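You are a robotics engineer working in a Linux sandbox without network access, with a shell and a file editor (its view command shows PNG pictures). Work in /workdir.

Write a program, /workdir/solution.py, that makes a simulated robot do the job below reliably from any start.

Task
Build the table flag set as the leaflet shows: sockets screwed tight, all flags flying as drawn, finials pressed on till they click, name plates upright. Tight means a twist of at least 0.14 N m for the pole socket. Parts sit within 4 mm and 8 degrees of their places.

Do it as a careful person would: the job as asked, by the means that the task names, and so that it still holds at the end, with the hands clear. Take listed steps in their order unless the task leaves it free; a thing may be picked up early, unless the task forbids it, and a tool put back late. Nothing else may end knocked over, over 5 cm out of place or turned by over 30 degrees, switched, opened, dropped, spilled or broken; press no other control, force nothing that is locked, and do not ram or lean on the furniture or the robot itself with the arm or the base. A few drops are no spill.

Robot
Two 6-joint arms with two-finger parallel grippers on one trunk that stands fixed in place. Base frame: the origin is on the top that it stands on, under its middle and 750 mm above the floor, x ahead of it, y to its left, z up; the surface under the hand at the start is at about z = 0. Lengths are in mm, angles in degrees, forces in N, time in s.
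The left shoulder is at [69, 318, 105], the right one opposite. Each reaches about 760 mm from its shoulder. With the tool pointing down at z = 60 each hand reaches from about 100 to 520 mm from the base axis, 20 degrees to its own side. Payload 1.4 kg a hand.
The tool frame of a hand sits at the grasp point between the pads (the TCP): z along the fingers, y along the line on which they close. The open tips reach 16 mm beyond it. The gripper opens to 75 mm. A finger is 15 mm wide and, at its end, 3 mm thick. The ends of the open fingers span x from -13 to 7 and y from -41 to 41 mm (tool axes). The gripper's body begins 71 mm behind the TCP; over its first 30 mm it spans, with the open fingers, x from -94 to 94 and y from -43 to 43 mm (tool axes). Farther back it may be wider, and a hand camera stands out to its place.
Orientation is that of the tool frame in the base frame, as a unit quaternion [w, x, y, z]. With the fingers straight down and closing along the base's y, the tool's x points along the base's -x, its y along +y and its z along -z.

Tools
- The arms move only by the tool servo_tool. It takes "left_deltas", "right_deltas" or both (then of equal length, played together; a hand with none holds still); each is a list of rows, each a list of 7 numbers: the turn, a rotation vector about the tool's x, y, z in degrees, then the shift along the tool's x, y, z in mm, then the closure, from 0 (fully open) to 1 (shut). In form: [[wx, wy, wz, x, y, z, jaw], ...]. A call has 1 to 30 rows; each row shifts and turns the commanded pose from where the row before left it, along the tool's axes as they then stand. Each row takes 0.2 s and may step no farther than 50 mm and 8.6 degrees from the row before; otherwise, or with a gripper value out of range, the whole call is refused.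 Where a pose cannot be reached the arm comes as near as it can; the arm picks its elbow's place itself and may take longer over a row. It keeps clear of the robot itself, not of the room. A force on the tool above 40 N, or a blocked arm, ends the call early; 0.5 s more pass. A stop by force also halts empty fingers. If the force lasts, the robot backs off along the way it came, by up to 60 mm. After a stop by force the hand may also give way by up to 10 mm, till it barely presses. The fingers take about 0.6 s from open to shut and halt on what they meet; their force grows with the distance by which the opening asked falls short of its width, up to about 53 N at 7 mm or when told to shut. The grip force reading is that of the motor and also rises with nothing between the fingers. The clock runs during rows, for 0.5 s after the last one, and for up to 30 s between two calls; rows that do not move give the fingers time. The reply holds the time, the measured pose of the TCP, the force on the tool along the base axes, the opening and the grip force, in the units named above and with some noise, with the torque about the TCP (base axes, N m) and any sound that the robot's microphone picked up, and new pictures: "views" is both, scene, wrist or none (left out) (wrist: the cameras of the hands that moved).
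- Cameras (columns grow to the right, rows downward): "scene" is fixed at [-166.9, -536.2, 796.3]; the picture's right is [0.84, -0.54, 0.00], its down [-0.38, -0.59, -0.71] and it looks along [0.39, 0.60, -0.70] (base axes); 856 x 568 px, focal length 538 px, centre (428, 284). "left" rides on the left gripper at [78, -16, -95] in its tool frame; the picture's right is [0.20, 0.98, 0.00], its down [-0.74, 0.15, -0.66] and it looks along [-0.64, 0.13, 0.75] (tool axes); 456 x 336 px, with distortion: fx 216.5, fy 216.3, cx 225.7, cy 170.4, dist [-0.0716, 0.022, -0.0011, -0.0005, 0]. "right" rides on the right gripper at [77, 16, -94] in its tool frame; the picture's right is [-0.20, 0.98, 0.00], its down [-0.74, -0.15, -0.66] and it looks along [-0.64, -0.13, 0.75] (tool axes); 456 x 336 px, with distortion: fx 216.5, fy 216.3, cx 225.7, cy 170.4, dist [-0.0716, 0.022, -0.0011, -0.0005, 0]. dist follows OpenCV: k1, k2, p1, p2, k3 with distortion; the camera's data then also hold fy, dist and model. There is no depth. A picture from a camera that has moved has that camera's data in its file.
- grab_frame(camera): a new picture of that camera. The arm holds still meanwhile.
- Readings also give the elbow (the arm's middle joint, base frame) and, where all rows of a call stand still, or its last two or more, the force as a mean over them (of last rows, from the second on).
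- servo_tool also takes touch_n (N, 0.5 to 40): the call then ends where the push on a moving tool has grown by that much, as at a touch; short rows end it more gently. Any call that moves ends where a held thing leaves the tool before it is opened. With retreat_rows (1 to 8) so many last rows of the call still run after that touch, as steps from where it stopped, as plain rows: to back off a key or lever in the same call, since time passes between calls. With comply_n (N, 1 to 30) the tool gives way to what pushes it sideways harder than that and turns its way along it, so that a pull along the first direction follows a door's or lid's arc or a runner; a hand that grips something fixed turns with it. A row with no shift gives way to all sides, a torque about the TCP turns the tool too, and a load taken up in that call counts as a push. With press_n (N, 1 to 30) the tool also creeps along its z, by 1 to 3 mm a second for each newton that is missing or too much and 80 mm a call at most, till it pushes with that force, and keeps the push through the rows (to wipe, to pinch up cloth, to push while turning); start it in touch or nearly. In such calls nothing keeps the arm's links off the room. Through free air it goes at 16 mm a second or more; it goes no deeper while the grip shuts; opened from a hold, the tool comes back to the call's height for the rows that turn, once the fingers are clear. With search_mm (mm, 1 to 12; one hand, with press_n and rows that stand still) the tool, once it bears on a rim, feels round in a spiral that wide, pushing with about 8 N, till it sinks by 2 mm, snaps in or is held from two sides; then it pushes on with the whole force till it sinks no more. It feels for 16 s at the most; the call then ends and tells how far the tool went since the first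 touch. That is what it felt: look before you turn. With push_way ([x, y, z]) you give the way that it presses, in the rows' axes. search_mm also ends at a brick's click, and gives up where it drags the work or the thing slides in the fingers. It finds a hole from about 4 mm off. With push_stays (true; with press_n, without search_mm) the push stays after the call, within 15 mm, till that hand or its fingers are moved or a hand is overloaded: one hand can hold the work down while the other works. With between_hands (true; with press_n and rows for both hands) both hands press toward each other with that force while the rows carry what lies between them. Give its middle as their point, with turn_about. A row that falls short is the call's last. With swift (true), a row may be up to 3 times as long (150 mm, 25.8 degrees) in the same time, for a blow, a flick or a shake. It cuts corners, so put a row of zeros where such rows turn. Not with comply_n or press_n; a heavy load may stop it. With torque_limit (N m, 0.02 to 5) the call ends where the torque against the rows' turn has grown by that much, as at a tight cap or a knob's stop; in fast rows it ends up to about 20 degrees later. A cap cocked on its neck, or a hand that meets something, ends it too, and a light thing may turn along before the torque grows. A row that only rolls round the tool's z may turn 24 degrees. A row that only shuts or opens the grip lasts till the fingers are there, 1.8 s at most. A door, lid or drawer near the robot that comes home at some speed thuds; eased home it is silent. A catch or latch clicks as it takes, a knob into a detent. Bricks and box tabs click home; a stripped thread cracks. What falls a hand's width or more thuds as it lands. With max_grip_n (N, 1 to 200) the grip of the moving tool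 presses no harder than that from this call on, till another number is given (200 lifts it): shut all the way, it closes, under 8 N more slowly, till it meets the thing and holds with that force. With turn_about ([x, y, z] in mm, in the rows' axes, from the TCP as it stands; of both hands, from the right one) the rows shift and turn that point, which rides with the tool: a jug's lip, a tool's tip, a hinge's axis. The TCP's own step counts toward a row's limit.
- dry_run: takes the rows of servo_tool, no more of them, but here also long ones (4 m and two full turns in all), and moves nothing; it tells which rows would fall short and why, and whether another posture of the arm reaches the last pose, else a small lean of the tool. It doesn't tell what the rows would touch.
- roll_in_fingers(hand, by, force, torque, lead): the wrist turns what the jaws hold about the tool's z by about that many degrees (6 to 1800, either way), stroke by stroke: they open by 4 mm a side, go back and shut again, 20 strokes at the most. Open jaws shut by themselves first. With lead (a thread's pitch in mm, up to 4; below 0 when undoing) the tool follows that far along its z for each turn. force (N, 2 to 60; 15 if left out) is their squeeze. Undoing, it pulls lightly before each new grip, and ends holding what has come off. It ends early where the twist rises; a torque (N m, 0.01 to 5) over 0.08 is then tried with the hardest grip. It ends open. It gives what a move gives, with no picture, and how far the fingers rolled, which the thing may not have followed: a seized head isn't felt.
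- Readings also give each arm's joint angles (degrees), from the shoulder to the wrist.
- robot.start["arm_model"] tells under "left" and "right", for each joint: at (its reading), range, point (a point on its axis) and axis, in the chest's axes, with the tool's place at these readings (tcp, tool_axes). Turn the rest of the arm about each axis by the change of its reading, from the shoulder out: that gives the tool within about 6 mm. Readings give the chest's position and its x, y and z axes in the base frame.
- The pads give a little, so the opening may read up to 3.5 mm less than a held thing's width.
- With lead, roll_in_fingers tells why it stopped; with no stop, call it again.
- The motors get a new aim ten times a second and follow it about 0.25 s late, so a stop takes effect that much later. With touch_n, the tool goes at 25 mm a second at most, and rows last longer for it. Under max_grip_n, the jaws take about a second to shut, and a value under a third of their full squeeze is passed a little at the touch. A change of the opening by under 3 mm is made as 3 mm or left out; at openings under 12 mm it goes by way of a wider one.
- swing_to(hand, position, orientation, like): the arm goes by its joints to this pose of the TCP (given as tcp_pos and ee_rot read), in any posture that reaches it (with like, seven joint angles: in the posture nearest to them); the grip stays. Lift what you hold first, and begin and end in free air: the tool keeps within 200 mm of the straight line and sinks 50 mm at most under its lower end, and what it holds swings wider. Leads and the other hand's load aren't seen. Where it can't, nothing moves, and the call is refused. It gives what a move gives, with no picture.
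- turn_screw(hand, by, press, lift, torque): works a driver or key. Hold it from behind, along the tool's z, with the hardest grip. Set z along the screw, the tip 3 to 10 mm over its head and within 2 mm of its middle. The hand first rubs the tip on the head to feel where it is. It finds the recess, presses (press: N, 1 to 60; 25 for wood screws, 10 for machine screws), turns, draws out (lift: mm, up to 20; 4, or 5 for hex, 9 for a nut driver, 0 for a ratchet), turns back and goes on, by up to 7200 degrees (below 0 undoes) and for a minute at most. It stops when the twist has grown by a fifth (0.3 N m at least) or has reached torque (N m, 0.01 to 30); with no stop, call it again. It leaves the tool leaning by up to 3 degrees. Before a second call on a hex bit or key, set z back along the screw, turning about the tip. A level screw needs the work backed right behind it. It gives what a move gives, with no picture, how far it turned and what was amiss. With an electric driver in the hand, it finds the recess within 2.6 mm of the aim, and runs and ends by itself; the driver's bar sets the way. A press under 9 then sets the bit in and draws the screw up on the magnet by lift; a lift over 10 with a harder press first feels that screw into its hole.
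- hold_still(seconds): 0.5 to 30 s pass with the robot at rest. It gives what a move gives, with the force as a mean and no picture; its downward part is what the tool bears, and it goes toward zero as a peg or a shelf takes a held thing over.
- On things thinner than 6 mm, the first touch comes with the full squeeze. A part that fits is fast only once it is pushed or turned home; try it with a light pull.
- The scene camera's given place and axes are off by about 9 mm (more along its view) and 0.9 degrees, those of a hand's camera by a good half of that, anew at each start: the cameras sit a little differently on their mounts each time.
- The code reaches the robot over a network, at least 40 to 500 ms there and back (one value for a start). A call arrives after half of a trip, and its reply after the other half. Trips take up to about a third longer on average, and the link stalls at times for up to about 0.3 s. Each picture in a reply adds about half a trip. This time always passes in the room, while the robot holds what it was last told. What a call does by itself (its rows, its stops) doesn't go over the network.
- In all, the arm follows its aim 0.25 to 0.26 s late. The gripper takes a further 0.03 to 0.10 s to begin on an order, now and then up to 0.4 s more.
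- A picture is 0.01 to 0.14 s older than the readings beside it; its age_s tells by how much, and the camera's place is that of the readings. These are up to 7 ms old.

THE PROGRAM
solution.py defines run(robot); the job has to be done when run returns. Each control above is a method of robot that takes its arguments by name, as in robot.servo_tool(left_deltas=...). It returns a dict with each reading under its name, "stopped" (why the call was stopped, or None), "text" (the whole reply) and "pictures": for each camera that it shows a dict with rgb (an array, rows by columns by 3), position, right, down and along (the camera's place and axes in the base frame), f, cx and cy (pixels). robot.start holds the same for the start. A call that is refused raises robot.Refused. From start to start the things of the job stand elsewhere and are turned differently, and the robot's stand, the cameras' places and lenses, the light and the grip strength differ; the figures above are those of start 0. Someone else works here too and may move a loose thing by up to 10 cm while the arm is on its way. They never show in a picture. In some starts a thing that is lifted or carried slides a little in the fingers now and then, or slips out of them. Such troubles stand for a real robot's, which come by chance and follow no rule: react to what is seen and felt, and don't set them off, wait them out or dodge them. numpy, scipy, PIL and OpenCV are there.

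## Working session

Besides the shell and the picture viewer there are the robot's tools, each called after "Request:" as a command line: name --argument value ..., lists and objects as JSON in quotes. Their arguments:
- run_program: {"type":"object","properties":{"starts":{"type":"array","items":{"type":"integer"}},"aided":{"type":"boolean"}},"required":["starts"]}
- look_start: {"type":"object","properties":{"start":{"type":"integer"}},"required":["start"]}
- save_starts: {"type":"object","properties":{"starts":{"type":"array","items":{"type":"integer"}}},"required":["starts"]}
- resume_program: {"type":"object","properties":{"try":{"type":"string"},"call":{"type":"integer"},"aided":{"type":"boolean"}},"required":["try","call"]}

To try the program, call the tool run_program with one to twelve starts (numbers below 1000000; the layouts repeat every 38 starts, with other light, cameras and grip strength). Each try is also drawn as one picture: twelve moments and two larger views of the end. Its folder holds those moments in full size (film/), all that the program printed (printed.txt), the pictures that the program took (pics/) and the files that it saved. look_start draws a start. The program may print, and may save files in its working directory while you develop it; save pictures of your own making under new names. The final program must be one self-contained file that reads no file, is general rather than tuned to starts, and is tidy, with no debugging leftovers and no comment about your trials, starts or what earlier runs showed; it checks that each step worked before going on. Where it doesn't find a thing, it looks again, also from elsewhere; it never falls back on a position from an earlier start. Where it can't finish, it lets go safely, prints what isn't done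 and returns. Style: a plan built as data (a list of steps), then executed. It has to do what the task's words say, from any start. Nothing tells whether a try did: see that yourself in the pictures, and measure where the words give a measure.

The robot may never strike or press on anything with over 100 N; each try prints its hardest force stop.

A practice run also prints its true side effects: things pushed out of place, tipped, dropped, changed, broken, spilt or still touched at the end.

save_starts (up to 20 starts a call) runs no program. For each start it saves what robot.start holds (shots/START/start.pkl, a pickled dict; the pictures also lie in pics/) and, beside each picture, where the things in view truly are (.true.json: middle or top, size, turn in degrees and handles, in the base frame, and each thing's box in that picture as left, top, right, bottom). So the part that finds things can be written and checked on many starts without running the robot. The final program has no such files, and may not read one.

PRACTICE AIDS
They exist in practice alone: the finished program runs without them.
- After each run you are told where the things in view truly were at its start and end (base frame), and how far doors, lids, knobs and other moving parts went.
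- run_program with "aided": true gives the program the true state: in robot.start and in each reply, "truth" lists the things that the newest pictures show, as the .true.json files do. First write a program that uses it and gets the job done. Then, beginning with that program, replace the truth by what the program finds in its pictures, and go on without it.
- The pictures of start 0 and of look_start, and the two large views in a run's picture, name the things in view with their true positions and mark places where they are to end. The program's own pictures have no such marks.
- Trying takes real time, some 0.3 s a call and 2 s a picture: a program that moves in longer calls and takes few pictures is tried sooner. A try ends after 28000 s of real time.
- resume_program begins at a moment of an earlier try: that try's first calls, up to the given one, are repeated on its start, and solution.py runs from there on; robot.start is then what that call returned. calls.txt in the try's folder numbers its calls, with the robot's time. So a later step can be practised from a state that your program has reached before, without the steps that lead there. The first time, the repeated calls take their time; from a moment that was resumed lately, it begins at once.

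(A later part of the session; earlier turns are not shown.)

Request:
run_program --starts '[1,3]' --aided true

```text
start 1: the program ran to its end; ended at 282 s after 137 calls; force stops 0; side effects: none; picture: runs/010_start1/film.png
truly, at the start (base frame, mm): flag set base middle [275.0, 12.0, 17.0], turned -11.0 degrees; flag pole middle [288.0, 365.0, 87.0], turned -90.0 degrees; chinese table flag middle [410.0, -263.0, 12.0], turned -45.0 degrees; flag pole middle [348.0, 365.0, 87.0], turned -90.0 degrees; office flag middle [252.0, -185.0, 9.0], turned -121.0 degrees; flag pole middle [408.0, 365.0, 87.0], turned -90.0 degrees; german table flag middle [348.0, -252.0, 37.0], turned -90.0 degrees; china name plate middle [348.0, -385.0, 25.0], turned 0.0 degrees; germany name plate middle [348.0, -350.0, 25.0], turned 0.0 degrees; pole socket middle [362.0, 282.0, 20.0], turned 97.0 degrees; finial middle [307.0, 431.0, 8.0], turned -62.0 degrees; pole socket middle [457.0, 192.0, 16.0], turned -7.0 degrees; finial middle [385.0, 207.0, 16.0], turned -125.0 degrees; pole socket middle [447.0, 260.0, 22.0], turned 57.0 degrees; finial middle [232.0, 227.0, 8.0], turned 34.0 degrees; pole board middle [348.0, 295.0, 18.0], turned -90.0 degrees
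truly, at the end (base frame, mm): flag set base middle [275.0, 12.0, 17.0], turned -11.0 degrees; flag pole middle [288.0, 365.0, 87.0], turned -90.0 degrees; chinese table flag middle [410.0, -263.0, 12.0], turned -45.0 degrees; flag pole middle [348.0, 365.0, 87.0], turned -90.0 degrees; office flag middle [252.0, -185.0, 9.0], turned -121.0 degrees; flag pole middle [408.0, 365.0, 87.0], turned -90.0 degrees; german table flag middle [348.0, -252.0, 37.0], turned -90.0 degrees; china name plate middle [348.0, -385.0, 25.0], turned 0.0 degrees; germany name plate middle [348.0, -350.0, 25.0], turned 0.0 degrees; pole socket middle [362.0, 282.0, 20.0], turned 97.0 degrees; finial middle [307.0, 431.0, 8.0], turned -62.0 degrees; pole socket middle [457.0, 192.0, 16.0], turned -7.0 degrees; finial middle [385.0, 207.0, 16.0], turned -125.0 degrees; pole socket middle [447.0, 260.0, 22.0], turned 57.0 degrees; finial middle [232.0, 227.0, 8.0], turned 34.0 degrees; flag board middle [348.0, -295.0, 21.0], turned -90.0 degrees
layout 1 /workdir/runs/010_start1
arms calibrated on 235 points, 0.38 pixels off
cpu 5.616310736 clock 135.6
left [-1.42 -0.11 -0.4  -3.73 -0.58 -0.51  0.    0.05  0.13  0.22  1.05  0.03  0.1   0.05  0.02  0.06  0.08  0.04 -0.1   0.38  0.03  0.05 -0.06 -0.    0.14 -0.01  0.09 -0.14
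  0.54  0.02] [0.91 0.98 0.97] [[-0.24 -0.39 -0.32 -0.32 -0.5  -0.35]
 [ 0.28  0.65  0.97  0.62  0.48  0.33]]
right [-0.69  0.45  0.4  -1.    1.65  2.66  0.    0.03 -0.02  0.08  0.8   0.1   0.17  0.05  0.06  0.05 -0.02  0.    0.1  -0.38 -0.03 -0.07  0.06 -0.   -2.98  0.06  2.49  0.26
 -0.02 -0.22] [1.06 1.14 1.12] [[-0.19 -0.35 -0.14 -0.48 -0.78 -0.25]
 [ 0.29  0.32  0.43  0.61  0.32  0.68]]
no camera gets to see the place
no camera gets to see the place
no camera gets to see the place
the left arm can't reach that far
[[2.28 1.44 2.71 1.51 1.72]
 [2.33 1.4  1.51 0.9  0.68]
 [1.95 1.24 1.6  2.09 2.1 ]
 [3.27 2.69 2.32 2.01 1.29]
 [1.38 0.81 0.66 1.23 2.13]
 [1.64 1.64 1.44 1.97 1.53]
 [1.85 1.83 0.95 1.95 1.69]
 [0.66 1.13 0.99 2.36 1.07]]
clock 282.1 cpu 7.633944643
[[-0.2  -0.77 -0.1  -0.43  0.03 -0.45]
 [ 0.22  0.4   0.75  0.14  0.82  0.2 ]]
[[-0.02 -0.6  -0.66 -0.46 -0.45  0.02]
 [ 0.39  0.48  0.47  0.57  0.42  0.55]]

start 3: the program ran to its end; ended at 400 s after 158 calls; force stops 0; side effects: none; picture: runs/010_start3/film.png
truly, at the start (base frame, mm): flag set base middle [250.0, -97.0, 17.0], turned -167.0 degrees; flag pole middle [241.0, 265.0, 87.0], turned -90.0 degrees; chinese table flag middle [358.0, -352.0, 37.0], turned -90.0 degrees; flag pole middle [298.0, 265.0, 87.0], turned -90.0 degrees; office flag middle [386.0, -248.0, 8.0], turned -88.0 degrees; flag pole middle [358.0, 265.0, 87.0], turned -90.0 degrees; german table flag middle [266.0, -392.0, 12.0], turned 170.0 degrees; china name plate middle [298.0, -485.0, 25.0], turned 0.0 degrees; germany name plate middle [298.0, -450.0, 25.0], turned 0.0 degrees; pole socket middle [129.0, 206.0, 12.0], turned 11.0 degrees; finial middle [413.0, 222.0, 8.0], turned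 -87.0 degrees; pole socket middle [243.0, 110.0, 20.0], turned -162.0 degrees; finial middle [258.0, 174.0, 16.0], turned -120.0 degrees; pole socket middle [391.0, 137.0, 20.0], turned -155.0 degrees; finial middle [246.0, 300.0, 16.0], turned 123.0 degrees; yellow plug middle [453.0, -275.0, 12.0], turned 89.0 degrees
truly, at the end (base frame, mm): flag set base middle [250.0, -97.0, 17.0], turned -167.0 degrees; flag pole middle [241.0, 265.0, 87.0], turned -90.0 degrees; chinese table flag middle [358.0, -352.0, 37.0], turned -90.0 degrees; flag pole middle [298.0, 265.0, 87.0], turned -90.0 degrees; office flag middle [386.0, -248.0, 8.0], turned -88.0 degrees; flag pole middle [358.0, 265.0, 87.0], turned -90.0 degrees; german table flag middle [266.0, -392.0, 12.0], turned 170.0 degrees; china name plate middle [298.0, -485.0, 25.0], turned 0.0 degrees; germany name plate middle [298.0, -450.0, 25.0], turned 0.0 degrees; pole socket middle [129.0, 206.0, 12.0], turned 11.0 degrees; finial middle [413.0, 222.0, 8.0], turned -87.0 degrees; pole socket middle [243.0, 110.0, 20.0], turned -162.0 degrees; finial middle [258.0, 174.0, 16.0], turned -120.0 degrees; pole socket middle [391.0, 137.0, 20.0], turned -155.0 degrees; finial middle [246.0, 300.0, 16.0], turned 123.0 degrees; flag board middle [298.0, -395.0, 21.0], turned -90.0 degrees
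layout 3 /workdir/runs/010_start3
arms calibrated on 394 points, 0.33 pixels off
cpu 6.552091835 clock 158.5
left [ 1.11  0.01 -0.42  2.6  -2.24 -0.03  0.    0.04  0.12  0.27  0.91 -0.03  0.12  0.07  0.03  0.04  0.1   0.11  0.1   0.38 -0.05  0.06  0.18  0.   -0.2  -0.   -0.24  0.12
 -0.39  0.01] [0.97 1.01 0.96] [[-0.65 -0.34 -0.24 -0.24 -0.92 -0.6 ]
 [-0.08  0.48  0.58  0.49  0.26  0.07]]
right [ 1.11  0.53 -0.79 -1.61 -2.47 -1.65  0.    0.04  0.09  0.23  0.75  0.07  0.12  0.02  0.    0.04  0.09  0.08 -0.1  -0.38  0.05 -0.04 -0.18  0.    0.12  0.03 -0.49 -0.01
 -0.14 -0.15] [1.04 1.16 1.17] [[-0.27 -0.47 -0.6  -0.55 -0.65 -0.12]
 [ 0.33  0.51  0.54  0.52  0.35  0.54]]
no camera gets to see the place
the left arm finds no free way
the left arm finds no free way
[[2.3  0.61 0.51 1.04 0.5 ]
 [1.27 0.38 1.52 1.37 0.78]
 [7.38 3.04 0.95 2.28 2.13]
 [1.56 1.56 1.03 2.29 1.23]
 [7.94 2.93 1.55 1.07 0.6 ]
 [2.07 0.81 0.66 0.84 0.61]
 [2.28 0.49 2.28 0.89 1.82]
 [1.57 0.46 0.55 0.88 0.63]
 [1.   0.39 1.33 1.23 0.85]
 [1.79 1.25 0.76 1.04 1.61]]
clock 399.7 cpu 11.510146762
[[-0.35 -0.48 -0.38  0.   -0.22 -0.55]
 [ 0.31  0.5   0.29  0.81  0.61 -0.05]]
[[-0.07 -0.46 -0.55 -0.52 -0.45 -0.01]
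 [ 0.35  0.72  0.41  0.51  0.6   0.51]]
```

```bash
cd /workdir; cat > lg.py <<'E'
import build; build.build((),'S.py')
from S import *
import S,pickle
np.set_printoptions(precision=2,suppress=True,linewidth=190)
def qm(q): return Rotation.from_quat(np.roll(q,-1)).as_matrix()
def rd(r,h):
    a=r[h+'_joint angles']; m=-SIDES[h]; return np.array([m*a[0],a[1],a[3],a[4],m*(a[5]-90),m*a[6]])
def load(run): return pickle.load(open(f'/workdir/runs/{run}/log.pkl','rb'))
def aims(L,h):
    root=shift(60,300*SIDES[h]); T=None; out=[]
    for i,(n,k,r) in enumerate(L['calls']):
        if n=='swing_to' and k['hand']==h: T=pose(qm(k['orientation']),k['position']); out.append((i,0,solve_joints(root,T),rd(r,h),r))
        elif h+'_deltas' in k and T is not None:
            for row in k[h+'_deltas']: T=T@twist(row[3:6]+row[:3])
            out.append((i,len(k[h+'_deltas']),solve_joints(root,T),rd(r,h),r))
    return out
def unpack(d):
    v=View.__new__(View); v.__dict__.update(d); v.rgb=cv2.imdecode(d['png'],1); v.real=REAL; v.covers=gripper_pieces(v.tool,v.width); return v
REAL=View(pickle.load(open('/workdir/shots/0/start.pkl','rb'))['pictures']['left']).real
E
cat > t4.py <<'E'
from lg import *
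L=load('010_start1'); A=aims(L,'left')
for (i0,n0,a0,q0,r0),(i,n,a,q,r) in list(zip(A,A[1:]))[33:70]: print(i,n,'%.1f'%(r['clock']-r0['clock']),'daim',a-a0,'dq',q-q0,'lead',a-q)
E
python t4.py
```

```text
67 2 1.1 daim [ 0.67  0.    1.56 -1.13 -1.17  0.86] dq [ 0.3 -0.1  0.9 -0.8 -0.3  0.5] lead [ 0.34 -0.65  0.73 -0.29 -0.45  0.25]
68 2 1.0 daim [-0.   -0.   -1.42  1.12  1.2  -0.91] dq [ 0.2  0.1 -0.3  0.6  0.4 -0.3] lead [ 0.14 -0.75 -0.39  0.23  0.35 -0.36]
69 2 1.1 daim [-0.71 -0.   -0.05 -0.88 -1.18 -0.04] dq [-0.3 -0.1 -0.3 -0.3 -0.6 -0.1] lead [-0.26 -0.65 -0.14 -0.35 -0.23 -0.31]
70 22 5.3 daim [  -2.97   -8.12   13.3    -7.78   -7.87 -110.88] dq [  -2.9   -8.3   12.6   -7.8   -7.6 -110.8] lead [-0.34 -0.46  0.56 -0.32 -0.49 -0.39]
71 1 0.9 daim [0. 0. 0. 0. 0. 0.] dq [0.  0.  0.1 0.  0.  0. ] lead [-0.34 -0.46  0.46 -0.32 -0.49 -0.39]
72 9 2.6 daim [  2.48  -3.74  11.56 -29.26  25.15  22.57] dq [  2.1  -3.8  11.2 -28.6  24.3  21.8] lead [ 0.05 -0.4   0.82 -0.98  0.35  0.38]
73 1 0.8 daim [0. 0. 0. 0. 0. 0.] dq [0. 0. 0. 0. 0. 0.] lead [ 0.05 -0.4   0.82 -0.98  0.35  0.38]
74 3 1.4 daim [ 0.66 -1.12 -1.17  2.37  0.28  0.54] dq [ 0.5 -0.6 -0.3  1.8  0.3  0.6] lead [ 0.21 -0.92 -0.05 -0.41  0.34  0.32]
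75 2 1.1 daim [ 0.05 -0.36  1.2  -1.1   0.    0.  ] dq [ 0.1 -0.3  0.  -0.6  0.   0. ] lead [ 0.16 -0.98  1.15 -0.92  0.34  0.32]
76 2 1.0 daim [-0.75 -0.12  0.    0.86 -0.    0.  ] dq [-0.3 -0.6  0.7 -0.1  0.1  0.3] lead [-0.29 -0.5   0.45  0.05  0.24  0.02]
77 2 1.1 daim [ 0.73  1.44 -1.25  0.2  -1.06 -0.76] dq [ 0.4  0.4 -0.5  0.3 -0.2 -0.2] lead [ 0.04  0.54 -0.29 -0.05 -0.62 -0.54]
78 2 1.1 daim [-0.76  0.07 -0.    0.   -0.07 -0.15] dq [-0.3  0.3 -0.2  0.1  0.  -0.2] lead [-0.42  0.31 -0.09 -0.15 -0.69 -0.48]
79 7 2.3 daim [ -8.11  14.67 -20.33  27.01 -18.51 -10.41] dq [ -8.1  14.7 -20.6  27.  -18.7 -10.3] lead [-0.43  0.28  0.18 -0.14 -0.5  -0.6 ]
80 1 0.9 daim [0. 0. 0. 0. 0. 0.] dq [0.  0.  0.  0.  0.1 0. ] lead [-0.43  0.28  0.18 -0.14 -0.6  -0.6 ]
81 4 1.6 daim [-0.27  1.11 -4.73  3.56  0.   -0.28] dq [-0.5  0.9 -4.4  3.6  0.  -0.4] lead [-0.2   0.49 -0.15 -0.19 -0.6  -0.47]
82 2 1.0 daim [ 0.8   0.15 -0.1  -0.89  0.04  0.85] dq [ 0.3  0.1 -0.1 -0.4  0.   0.2] lead [ 0.29  0.55 -0.15 -0.68 -0.56  0.18]
83 2 1.1 daim [ 0.11  0.06 -0.    0.96  0.    0.  ] dq [ 0.   0.1 -0.1  0.7 -0.1  0. ] lead [ 0.4   0.5  -0.05 -0.42 -0.46  0.18]
84 2 1.1 daim [-0.    0.    0.89 -0.99  1.07 -0.8 ] dq [ 0.   0.3  0.  -0.2  0.2 -0.5] lead [ 0.4   0.2   0.84 -1.21  0.42 -0.13]
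85 2 1.1 daim [-0.   -1.17  0.   -0.19  0.    0.98] dq [ 0.2 -0.1  0.1 -0.4  0.2  0.6] lead [ 0.2  -0.86  0.74 -1.    0.22  0.25]
86 19 4.5 daim [  1.27  -4.79   6.23  -6.58  11.88 107.48] dq [  1.3  -4.9   6.2  -7.   11.6 107.2] lead [ 0.17 -0.75  0.77 -0.58  0.49  0.54]
87 1 0.9 daim [0. 0. 0. 0. 0. 0.] dq [0.  0.1 0.  0.  0.  0.1] lead [ 0.17 -0.85  0.77 -0.58  0.49  0.44]
88 19 4.6 daim [-19.05   7.07  14.88  18.82 -65.6  -32.7 ] dq [-18.5   5.7  14.8  18.1 -64.5 -31.8] lead [-0.38  0.51  0.85  0.15 -0.61 -0.46]
89 1 0.9 daim [0. 0. 0. 0. 0. 0.] dq [0. 0. 0. 0. 0. 0.] lead [-0.38  0.51  0.85  0.15 -0.61 -0.46]
90 20 4.8 daim [ 63.21 -43.02 -29.69 -10.25  60.76  22.13] dq [ 62.9 -41.7 -28.8  -9.9  59.5  21.6] lead [-0.07 -0.8  -0.04 -0.2   0.65  0.06]
102 17 28.4 daim [-83.81  49.28  -5.98  11.12   5.41   6.22] dq [-83.7  48.1  -5.9  10.7   5.5   6.1] lead [-0.17  0.38 -0.12  0.22  0.56  0.19]
103 1 0.9 daim [0. 0. 0. 0. 0. 0.] dq [0. 0. 0. 0. 0. 0.] lead [-0.17  0.38 -0.12  0.22  0.56  0.19]
104 15 3.8 daim [ 9.58 -1.77  7.17 -5.65  7.74 79.09] dq [ 9.2 -0.6  6.4 -4.8  7.9 79.1] lead [ 0.2  -0.79  0.65 -0.63  0.4   0.18]
105 1 0.9 daim [0. 0. 0. 0. 0. 0.] dq [ 0.   0.   0.   0.   0.  -0.1] lead [ 0.2  -0.79  0.65 -0.63  0.4   0.28]
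106 25 5.8 daim [ 74.27 -47.59  -1.33  -5.45 -14.18 -86.2 ] dq [ 74.2 -47.6  -0.6  -5.7 -14.  -85.5] lead [ 0.27 -0.78 -0.08 -0.37  0.22 -0.42]
```

```bash
cd /workdir; cat > t5.py <<'E'
from lg import *
from mont import mont
L=load('010_start1'); V=[unpack(d) for d in L['views']]
sift=cv2.SIFT_create(900, contrastThreshold=0.02, enable_precise_upscale=True)
print([len(sift.detect(cv2.cvtColor(v.rgb,7),v.open_area(5).astype(np.uint8))) for v in V])
a,b,c=match_features(V[:28]); print(np.bincount(a))
ims=[]
for v in V[:28]:
    i=v.rgb[...,::-1].copy(); i[~v.open_area(1)]//=2; ims.append(cv2.resize(cv2.rotate(i,cv2.ROTATE_180),None,fx=.4,fy=.4,interpolation=cv2.INTER_AREA))
cv2.imwrite('v/a.png',mont(ims,7))
E
python t5.py
```

```text
[604, 466, 528, 611, 685, 641, 685, 662, 547, 597, 662, 565, 555, 644, 554, 295, 370, 666, 664, 541, 773, 760, 629, 615, 575, 664, 446, 436, 508, 503, 475, 450, 496, 630, 649, 269, 314, 365, 569, 549, 398, 455, 414]
[ 84   4   0  12  46  85  70  74  29  80 109  16  38   6  11   0   0  26  72  44  84 114  79 121  54]
```

View /workdir/v/a.png

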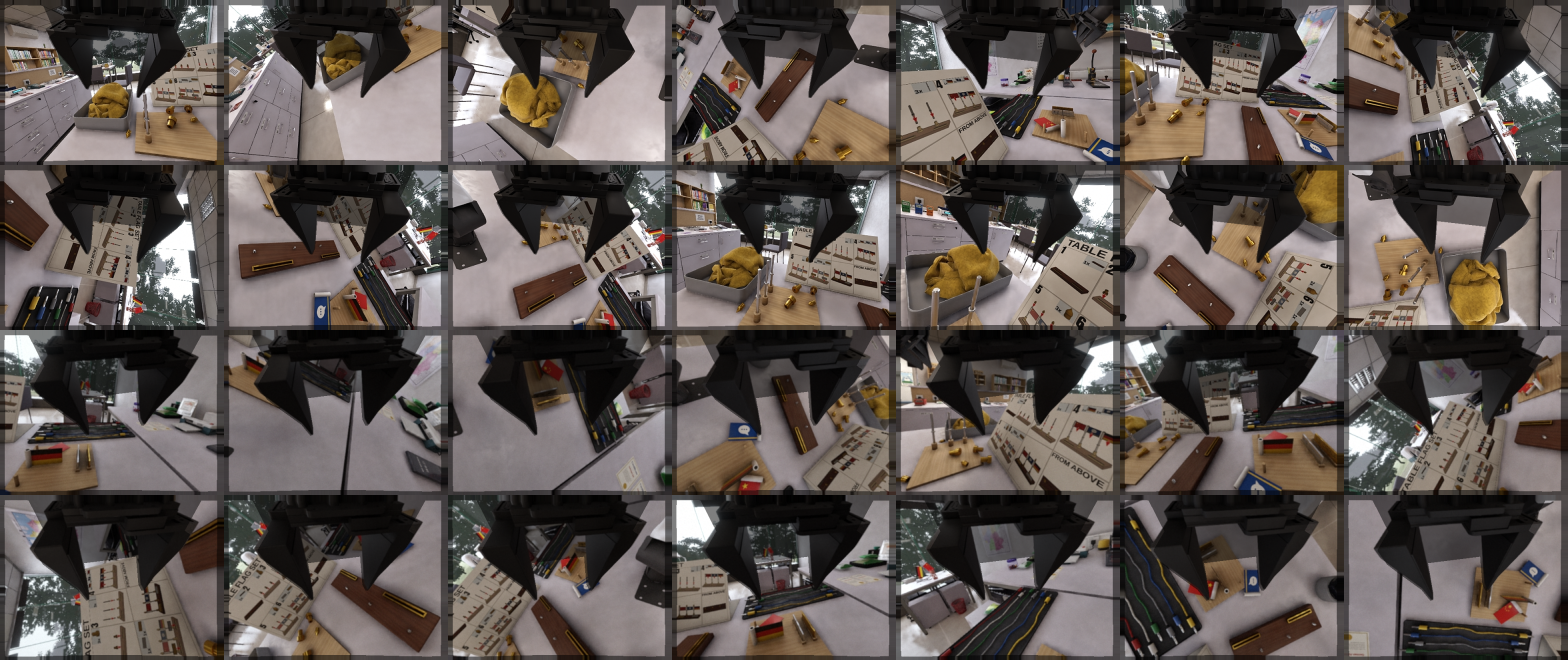

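```bash
cd /workdir; python - <<'E'
s=open('src/e_calibration.py').read()
a=s.index('def match_features'); b=s.index('def sum_by')
s=s[:a]+'''def table_image(view, low, size, scale, height=8.0):
    """The homography from pixels of a plan of the table (scale pixels a mm, from the corner low) to the view's pixels."""
    to_camera = inverse(view.camera) @ shift(low[0], low[1], height)
    lens = np.array([[FOCAL, 0, CENTRE[0]], [0, FOCAL, CENTRE[1]], [0, 0, 1]])
    return lens @ to_camera[:3, [0, 1, 3]] @ np.diag([1 / scale, 1 / scale, 1])


def find_features(view):
    """Rays and codes of features, found in the picture itself and in the picture laid flat on the table."""
    sift = cv2.SIFT_create(900, contrastThreshold=0.012, enable_precise_upscale=True)
    grey, usable = cv2.cvtColor(view.rgb, cv2.COLOR_RGB2GRAY), view.open_area(5).astype(np.uint8)
    grey = cv2.convertScaleAbs(grey, alpha=150 / np.median(grey[usable > 0]))
    ahead = view.camera[:2, 3] + 150 * view.camera[:2, Z]
    warp, size = table_image(view, ahead - 330, 460, 0.7), (460, 460)
    plan, plan_usable = (cv2.warpPerspective(a, warp, size, flags=cv2.INTER_LINEAR | cv2.WARP_INVERSE_MAP) for a in (grey, usable))
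    plan_usable[(np.dstack([*np.meshgrid(np.arange(460), np.arange(460)), np.ones(size)]) @ warp[2]) < 50] = 0
    rays, codes = [np.zeros((0, 2))], [np.zeros((0, 128), np.float32)]
    for image, mask, back in ((grey, usable, np.eye(3)), (plan, cv2.erode(plan_usable, np.ones((7, 7), np.uint8)), warp)):
        points, found = sift.detectAndCompute(image, mask)
        if points:
            rays.append(to_rays(cv2.perspectiveTransform(np.array([[p.pt for p in points]]), back)[0])[:, :2])
            codes.append(np.sqrt(found / found.sum(1, keepdims=True)))
    return np.concatenate(rays), np.concatenate(codes)


def match_features(features, cameras, doubt):
    """Features that several cameras see, if those point right to within doubt degrees.

    Gives each sighting's view, feature and ray."""
    ways = [unit(np.column_stack([rays, np.ones(len(rays))]) @ camera[:3, :3].T) for (rays, _), camera in zip(features, cameras)]
    firsts = np.cumsum([0] + [len(way) for way in ways])
    pairs = [np.zeros((0, 2), int)]
    for i, j in itertools.combinations(range(len(cameras)), 2):
        if min(len(ways[i]), len(ways[j])) < 20 or cameras[i][:3, Z] @ cameras[j][:3, Z] < -0.2:
            continue
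        alike = features[i][1] @ features[j][1].T
        nearest, mine = alike.argmax(1), np.arange(len(alike))
        best = alike[mine, nearest]
        mutual = alike.max(0)[nearest] <= best
        alike[mine, nearest] = 0
        baseline, theirs = unit(cameras[j][:3, 3] - cameras[i][:3, 3]), ways[j][nearest]
        aside = np.degrees(np.abs((unit(np.cross(ways[i], baseline)) * theirs).sum(1)))
        meeting = (ways[i] - theirs) @ baseline > -np.radians(doubt)
        clear = (1 - best) < (0.6 if doubt > 2 else 0.85) * (1 - alike.max(1))
        mine = np.flatnonzero(mutual & clear & meeting & (aside < doubt) & (best > 0.88))
        if doubt > 2 and len(mine) >= 12:
            agree = cv2.findEssentialMat(features[i][0][mine], features[j][0][nearest[mine]], np.eye(3), cv2.RANSAC, 0.99, 1 / FOCAL, 200)[1]
            mine = mine[:0] if agree is None else mine[agree[:, 0] > 0]
        if len(mine) >= (11 if doubt > 2 else 5):
            pairs.append(np.column_stack([firsts[i] + mine, firsts[j] + nearest[mine]]))
    pairs = np.concatenate(pairs)
    graph = sparse.coo_matrix((np.ones(len(pairs)), pairs.T), (firsts[-1], firsts[-1]))
    feature = csgraph.connected_components(graph, directed=False)[1]
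    view = np.repeat(np.arange(len(cameras)), np.diff(firsts))
    sightings = np.bincount(feature)
    distinct = np.bincount(np.unique(np.column_stack([feature, view]), axis=0)[:, 0])
    good = ((sightings >= 2) & (sightings == distinct))[feature]
    return view[good], np.unique(feature[good], return_inverse=True)[1], np.concatenate([rays for rays, _ in features])[good]


'''+s[b:]
s=s.replace('''def adjust_bundle(cameras_of, spread, view, feature, rays):''','''def adjust_bundle(cameras_of, values, spread, scales, view, feature, rays):''')
s=s.replace('''    values = np.zeros(len(spread))
    points = cross''','''    points = cross''')
s=s.replace("for scale in (25, 20, 15, 10, 8, 5, 5, 3, 3, 2, 2, 1.5, 1, 1, 1, 0.8, 0.8):","for scale in scales:")
s=s.replace('''    view, feature, rays = match_features(views)
    if len(view) < 300:
        raise Trouble("too few features are seen to calibrate the arms")
''','''    features = [find_features(view) for view in views]
''')
a=s.index("    values, points, miss = adjust_bundle(")
s=s[:a]+'''    values, spread = np.zeros(len(builds) * len(Build.SPREAD)), np.tile(Build.SPREAD, len(builds))
    for doubt, scales in ((10, (25, 20, 15, 10, 8, 5, 4, 3, 2, 1.5, 1.5, 1)), (1, (3, 2, 1.5, 1, 0.8, 0.7, 0.7, 0.7))):
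        view, feature, rays = match_features(features, cameras_of(values), doubt)
        if len(view) < 200:
            raise Trouble("too few features are seen to calibrate the arms")
        values, points, miss = adjust_bundle(cameras_of, values, spread, scales, view, feature, rays)
    if np.median(miss) > 1.2:
        raise Trouble("the pictures don't agree on how the arms stand")
    return builds_of(values), points[np.bincount(feature, miss < 1.2) >= 3], float(np.median(miss))
'''
s=s.replace("def table_image(view, low, size, scale, height=8.0):","def table_image(view, low, scale, height=8.0):").replace("table_image(view, ahead - 330, 460, 0.7)","table_image(view, ahead - 330, 0.7)")
open('src/e_calibration.py','w').write(s)
E
cat > t6.py <<'E'
from lg import *
import time,sys
def place(v,B):
    b=B[0 if v.side>0 else 1]; v.tool=links(b.root,b.true_joints(v.read,v.way))[6]; v.camera=v.tool@b.camera; v.covers=gripper_pieces(v.tool,v.width)
for run in sys.argv[1:]:
    L=load(run); V=[unpack(d) for d in L['views']]; n=28
    B0=[Build(s,find_mount(s,[v for v in V[:n] if v.side==s])) for s in (1,-1)]
    for v in V: place(v,B0)
    t=time.time(); B,P,m=fit_builds(B0,V[:n]); print(run,len(P),m,time.time()-t)
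    for b in B: print(b.zero,b.values[18:],b.mount[:3,3])
    for v in V: place(v,B)
    F=[find_features(v) for v in V]; C=np.array([v.camera for v in V]); vw,ft,ry=match_features(F,C,1.2); print(np.bincount(vw))
    f=lambda x: nudge(C,x.reshape(-1,6))
    x,_,miss=adjust_bundle(f,np.zeros(6*len(V)),np.tile([2,2,2,.4,.4,.4],len(V)),(3,2,1.5,1,.8,.7,.7,.7,.7),vw,ft,ry); x=x.reshape(-1,6)
    # error of a point 170 mm ahead of the camera
    e=(carry(nudge(C,x),[[0,0,170]])-carry(C,[[0,0,170]]))[:,0]
    print(np.median(miss),'cal',x[:n].std(0),length(e[:n]).mean(),'held',np.sqrt((x[n:]**2).mean(0)),length(e[n:]))
E
python t6.py 010_start1 010_start3
```

```text
010_start1 432 0.37366274888777046 5.482861757278442
[-1.41 -0.14 -0.73 -3.71 -0.43 -0.53] [-0.14  0.14 -0.01  0.03  0.1  -0.   -0.21 -0.03 -0.84 -0.18  0.57  0.12] [  86.09  -17.49 -103.25]
[-0.86  0.37  0.33 -0.94  1.52  2.85] [ 0.08 -0.14  0.01 -0.03 -0.12 -0.   -3.27  0.09  2.87  0.29  0.   -0.37] [  74.99   19.95 -101.72]
[369 101 184 321 255 429 343 287 313 264 488 221 299 330 200  43  85 309 247 293 305 320 268 259 293 171 178 216 244 223 257 203 244 210 118 106 110  34 258 232 160 215  84]
0.3030698895835629 cal [0.86 1.14 0.74 0.18 0.16 0.11] 1.2316810413113386 held [0.79 0.92 1.04 0.16 0.2  0.09] [0.79 0.88 0.71 0.51 0.52 0.66 2.32 2.77 1.01 0.3  1.15 1.91 2.45 0.6  2.22]
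010_start3 625 0.3356158373421613 6.061090707778931
[ 1.17 -0.05 -0.34  2.64 -2.19  0.07] [ 0.08  0.17 -0.15  0.1   0.16  0.   -0.46  0.01 -0.79  0.1  -0.37 -0.05] [ 69.66 -12.77 -86.84]
[ 1.11  0.61 -1.09 -1.6  -2.55 -1.56] [-0.14 -0.18  0.15 -0.02 -0.17  0.    0.12  0.04 -0.72 -0.   -0.21 -0.24] [ 84.16  15.36 -95.16]
[367  74 141 445 293 361 518 309 433 438 394 132 236 211 389 109 233 417 309 399 528 436 442 381 492 234 366 360  42 157 152  98 236 282 147 255 396 182 214 123 258 152 242 146  76]
0.30051919454815595 cal [0.72 0.59 0.62 0.1  0.12 0.09] 0.8144759292848118 held [0.56 0.56 0.59 0.17 0.16 0.15] [1.02 0.94 0.6  0.25 1.28 1.46 1.18 0.86 0.39 1.29 0.89 0.63 0.79 1.25 1.41 1.44 1.07]
```

```bash
cd /workdir; cat > t7.py <<'E'
from lg import *
from shapefit import draw
from mont import mont
L=load('010_start1'); V=[unpack(d) for d in L['views']]; ims=[]
for side in (-1,):
    own=[v for v in V[:28] if v.side==side]; m=find_mount(side,own)
    v=copy.copy(own[0]); v.rgb=np.median([w.rgb for w in own],0).astype(np.uint8); v.covers=[]
    fingers = [Solid(piece.corners + (0, way * OPENING / 2, 0), "grip") for way in (1, -1) for piece in FINGER_PIECES[way][:2]]
    print([w.width for w in own])
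    for mm in (m,shift(-3.27,0,2.87)@m):
        v.camera=mm; ims.append(draw(v,[(fingers,np.eye(4))],3,(90,130,490,290),bright=2))
        print(fit_outline(fingers,np.eye(4),[v],(6,4,7,.2,.2,.2),reaches=(2,2),sway=.01))
cv2.imwrite('v/a.png',mont(ims,1))
E
python t7.py
```

```text
[75.0, 75.0, 75.0, 75.0, 75.0, 75.0, 75.0, 75.0, 75.0, 75.0, 75.0, 75.0, 75.0, 75.0]
Fit(pose=array([[ 1.  ,  0.  ,  0.  , -0.06],
       [-0.  ,  1.  , -0.  , -0.  ],
       [-0.  ,  0.  ,  1.  , -0.22],
       [ 0.  ,  0.  ,  0.  ,  1.  ]]), support=0.3660182044764462, count=174, spread=array([0.15, 0.09, 0.18, 0.13, 0.16, 0.16]))
Fit(pose=array([[ 1.  ,  0.  ,  0.  ,  0.62],
       [-0.  ,  1.  , -0.  , -0.48],
       [-0.  ,  0.  ,  1.  ,  0.16],
       [ 0.  ,  0.  ,  0.  ,  1.  ]]), support=0.36708178794986723, count=173, spread=array([0.13, 0.09, 0.16, 0.14, 0.16, 0.16]))
```

View /workdir/v/a.png

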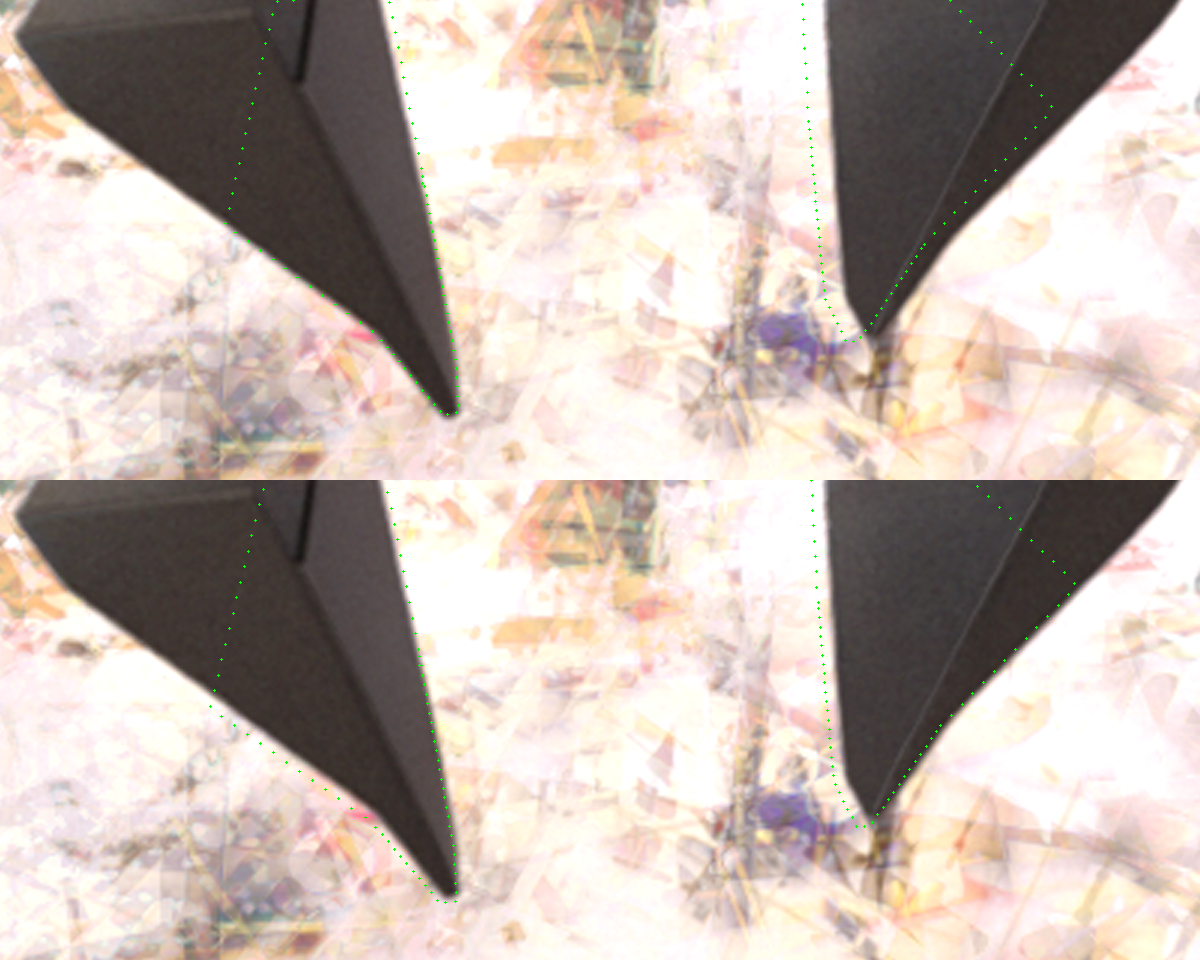

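```bash
cd /workdir; python - <<'E'
s=open('src/e_calibration.py').read()
a=s.index("    fits = [fit_outline(fingers"); b=s.index("def fit_builds")
s=s[:a]+'''    slack = (6, 4, 7, 0.2, 0.2, 0.2)
    fits = [fit_outline(fingers, pose(position=stated[:3, :3] @ guess), [view], slack, reaches=(9, 5, 3), prior=np.eye(4), sway=0.01)
            for guess in itertools.product((-5, 0, 5), (-5, 0, 5), (-16, -8, 0, 8, 16))]
    best = max(fits, key=lambda fit: fit.support)
    return inverse(fit_outline(fingers, best.pose, [view], slack, reaches=(3, 2, 2), prior=np.eye(4), sway=0.01).pose) @ stated


'''+s[b:]
open('src/e_calibration.py','w').write(s)
s=open('x1.py').read()
a=s.index("                    try:\n                        a.glide(goal)"); b=s.index("        print(np.array(tests))")
s=s[:a]+'''                    try:
                        kind=len(tests)%3; seq=np.array([[1.8,-1.5,1.2,-.9,.6,-.3,0],[3,-2.6,2.2,-1.8,1.5,-1.2,1,-.8,.6,-.4,0],[1.5,-1.1,.7,-.3,0]][kind])
                        a.glide(goal); ms=[offset(a.tool,goal)[:3]]; r=a.build.read_joints(a.solve(goal),0); c=a.leads.mean(0)
                        for i in range(4):
                            a.servo(r+c+seq[:,None]*np.array([.35,.65,-.45,-.5,-.55,.45])); a.way=np.zeros(6); ms.append(offset(a.tool,goal)[:3]); c=c+.8*(r-a.read)
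                        tests.append([kind,*length(np.array(ms))])
                    except Trouble as e: print(e)
'''+s[b:]
s=s.replace("print(np.array(tests))","print(np.array(sorted(tests)))").replace("print(a.name,a.build.values,a.gains,a.leads)","print(a.name,a.build.zero,a.build.values[24:],a.gains)").replace("        for a in cell.arms: print(a.leads)\n","")
open('x1.py','w').write(s)
E
python t6.py 010_start1 | head -3; python build.py dev.py x1.py
```

```text
010_start1 435 0.36200486400575915 5.506413459777832
[-1.43 -0.15 -0.63 -3.8  -0.43 -0.53] [-0.14  0.24  0.02 -0.03  0.23 -0.   -0.15 -0.03 -0.8  -0.18  0.56  0.13] [  86.1   -17.49 -103.27]
[-0.86  0.27 -0.08 -0.86  1.52  2.22] [ 0.08 -0.24 -0.02  0.02 -0.24 -0.    0.26 -0.06 -1.26  0.3  -0.13  0.34] [ 70.6   20.98 -95.45]
```

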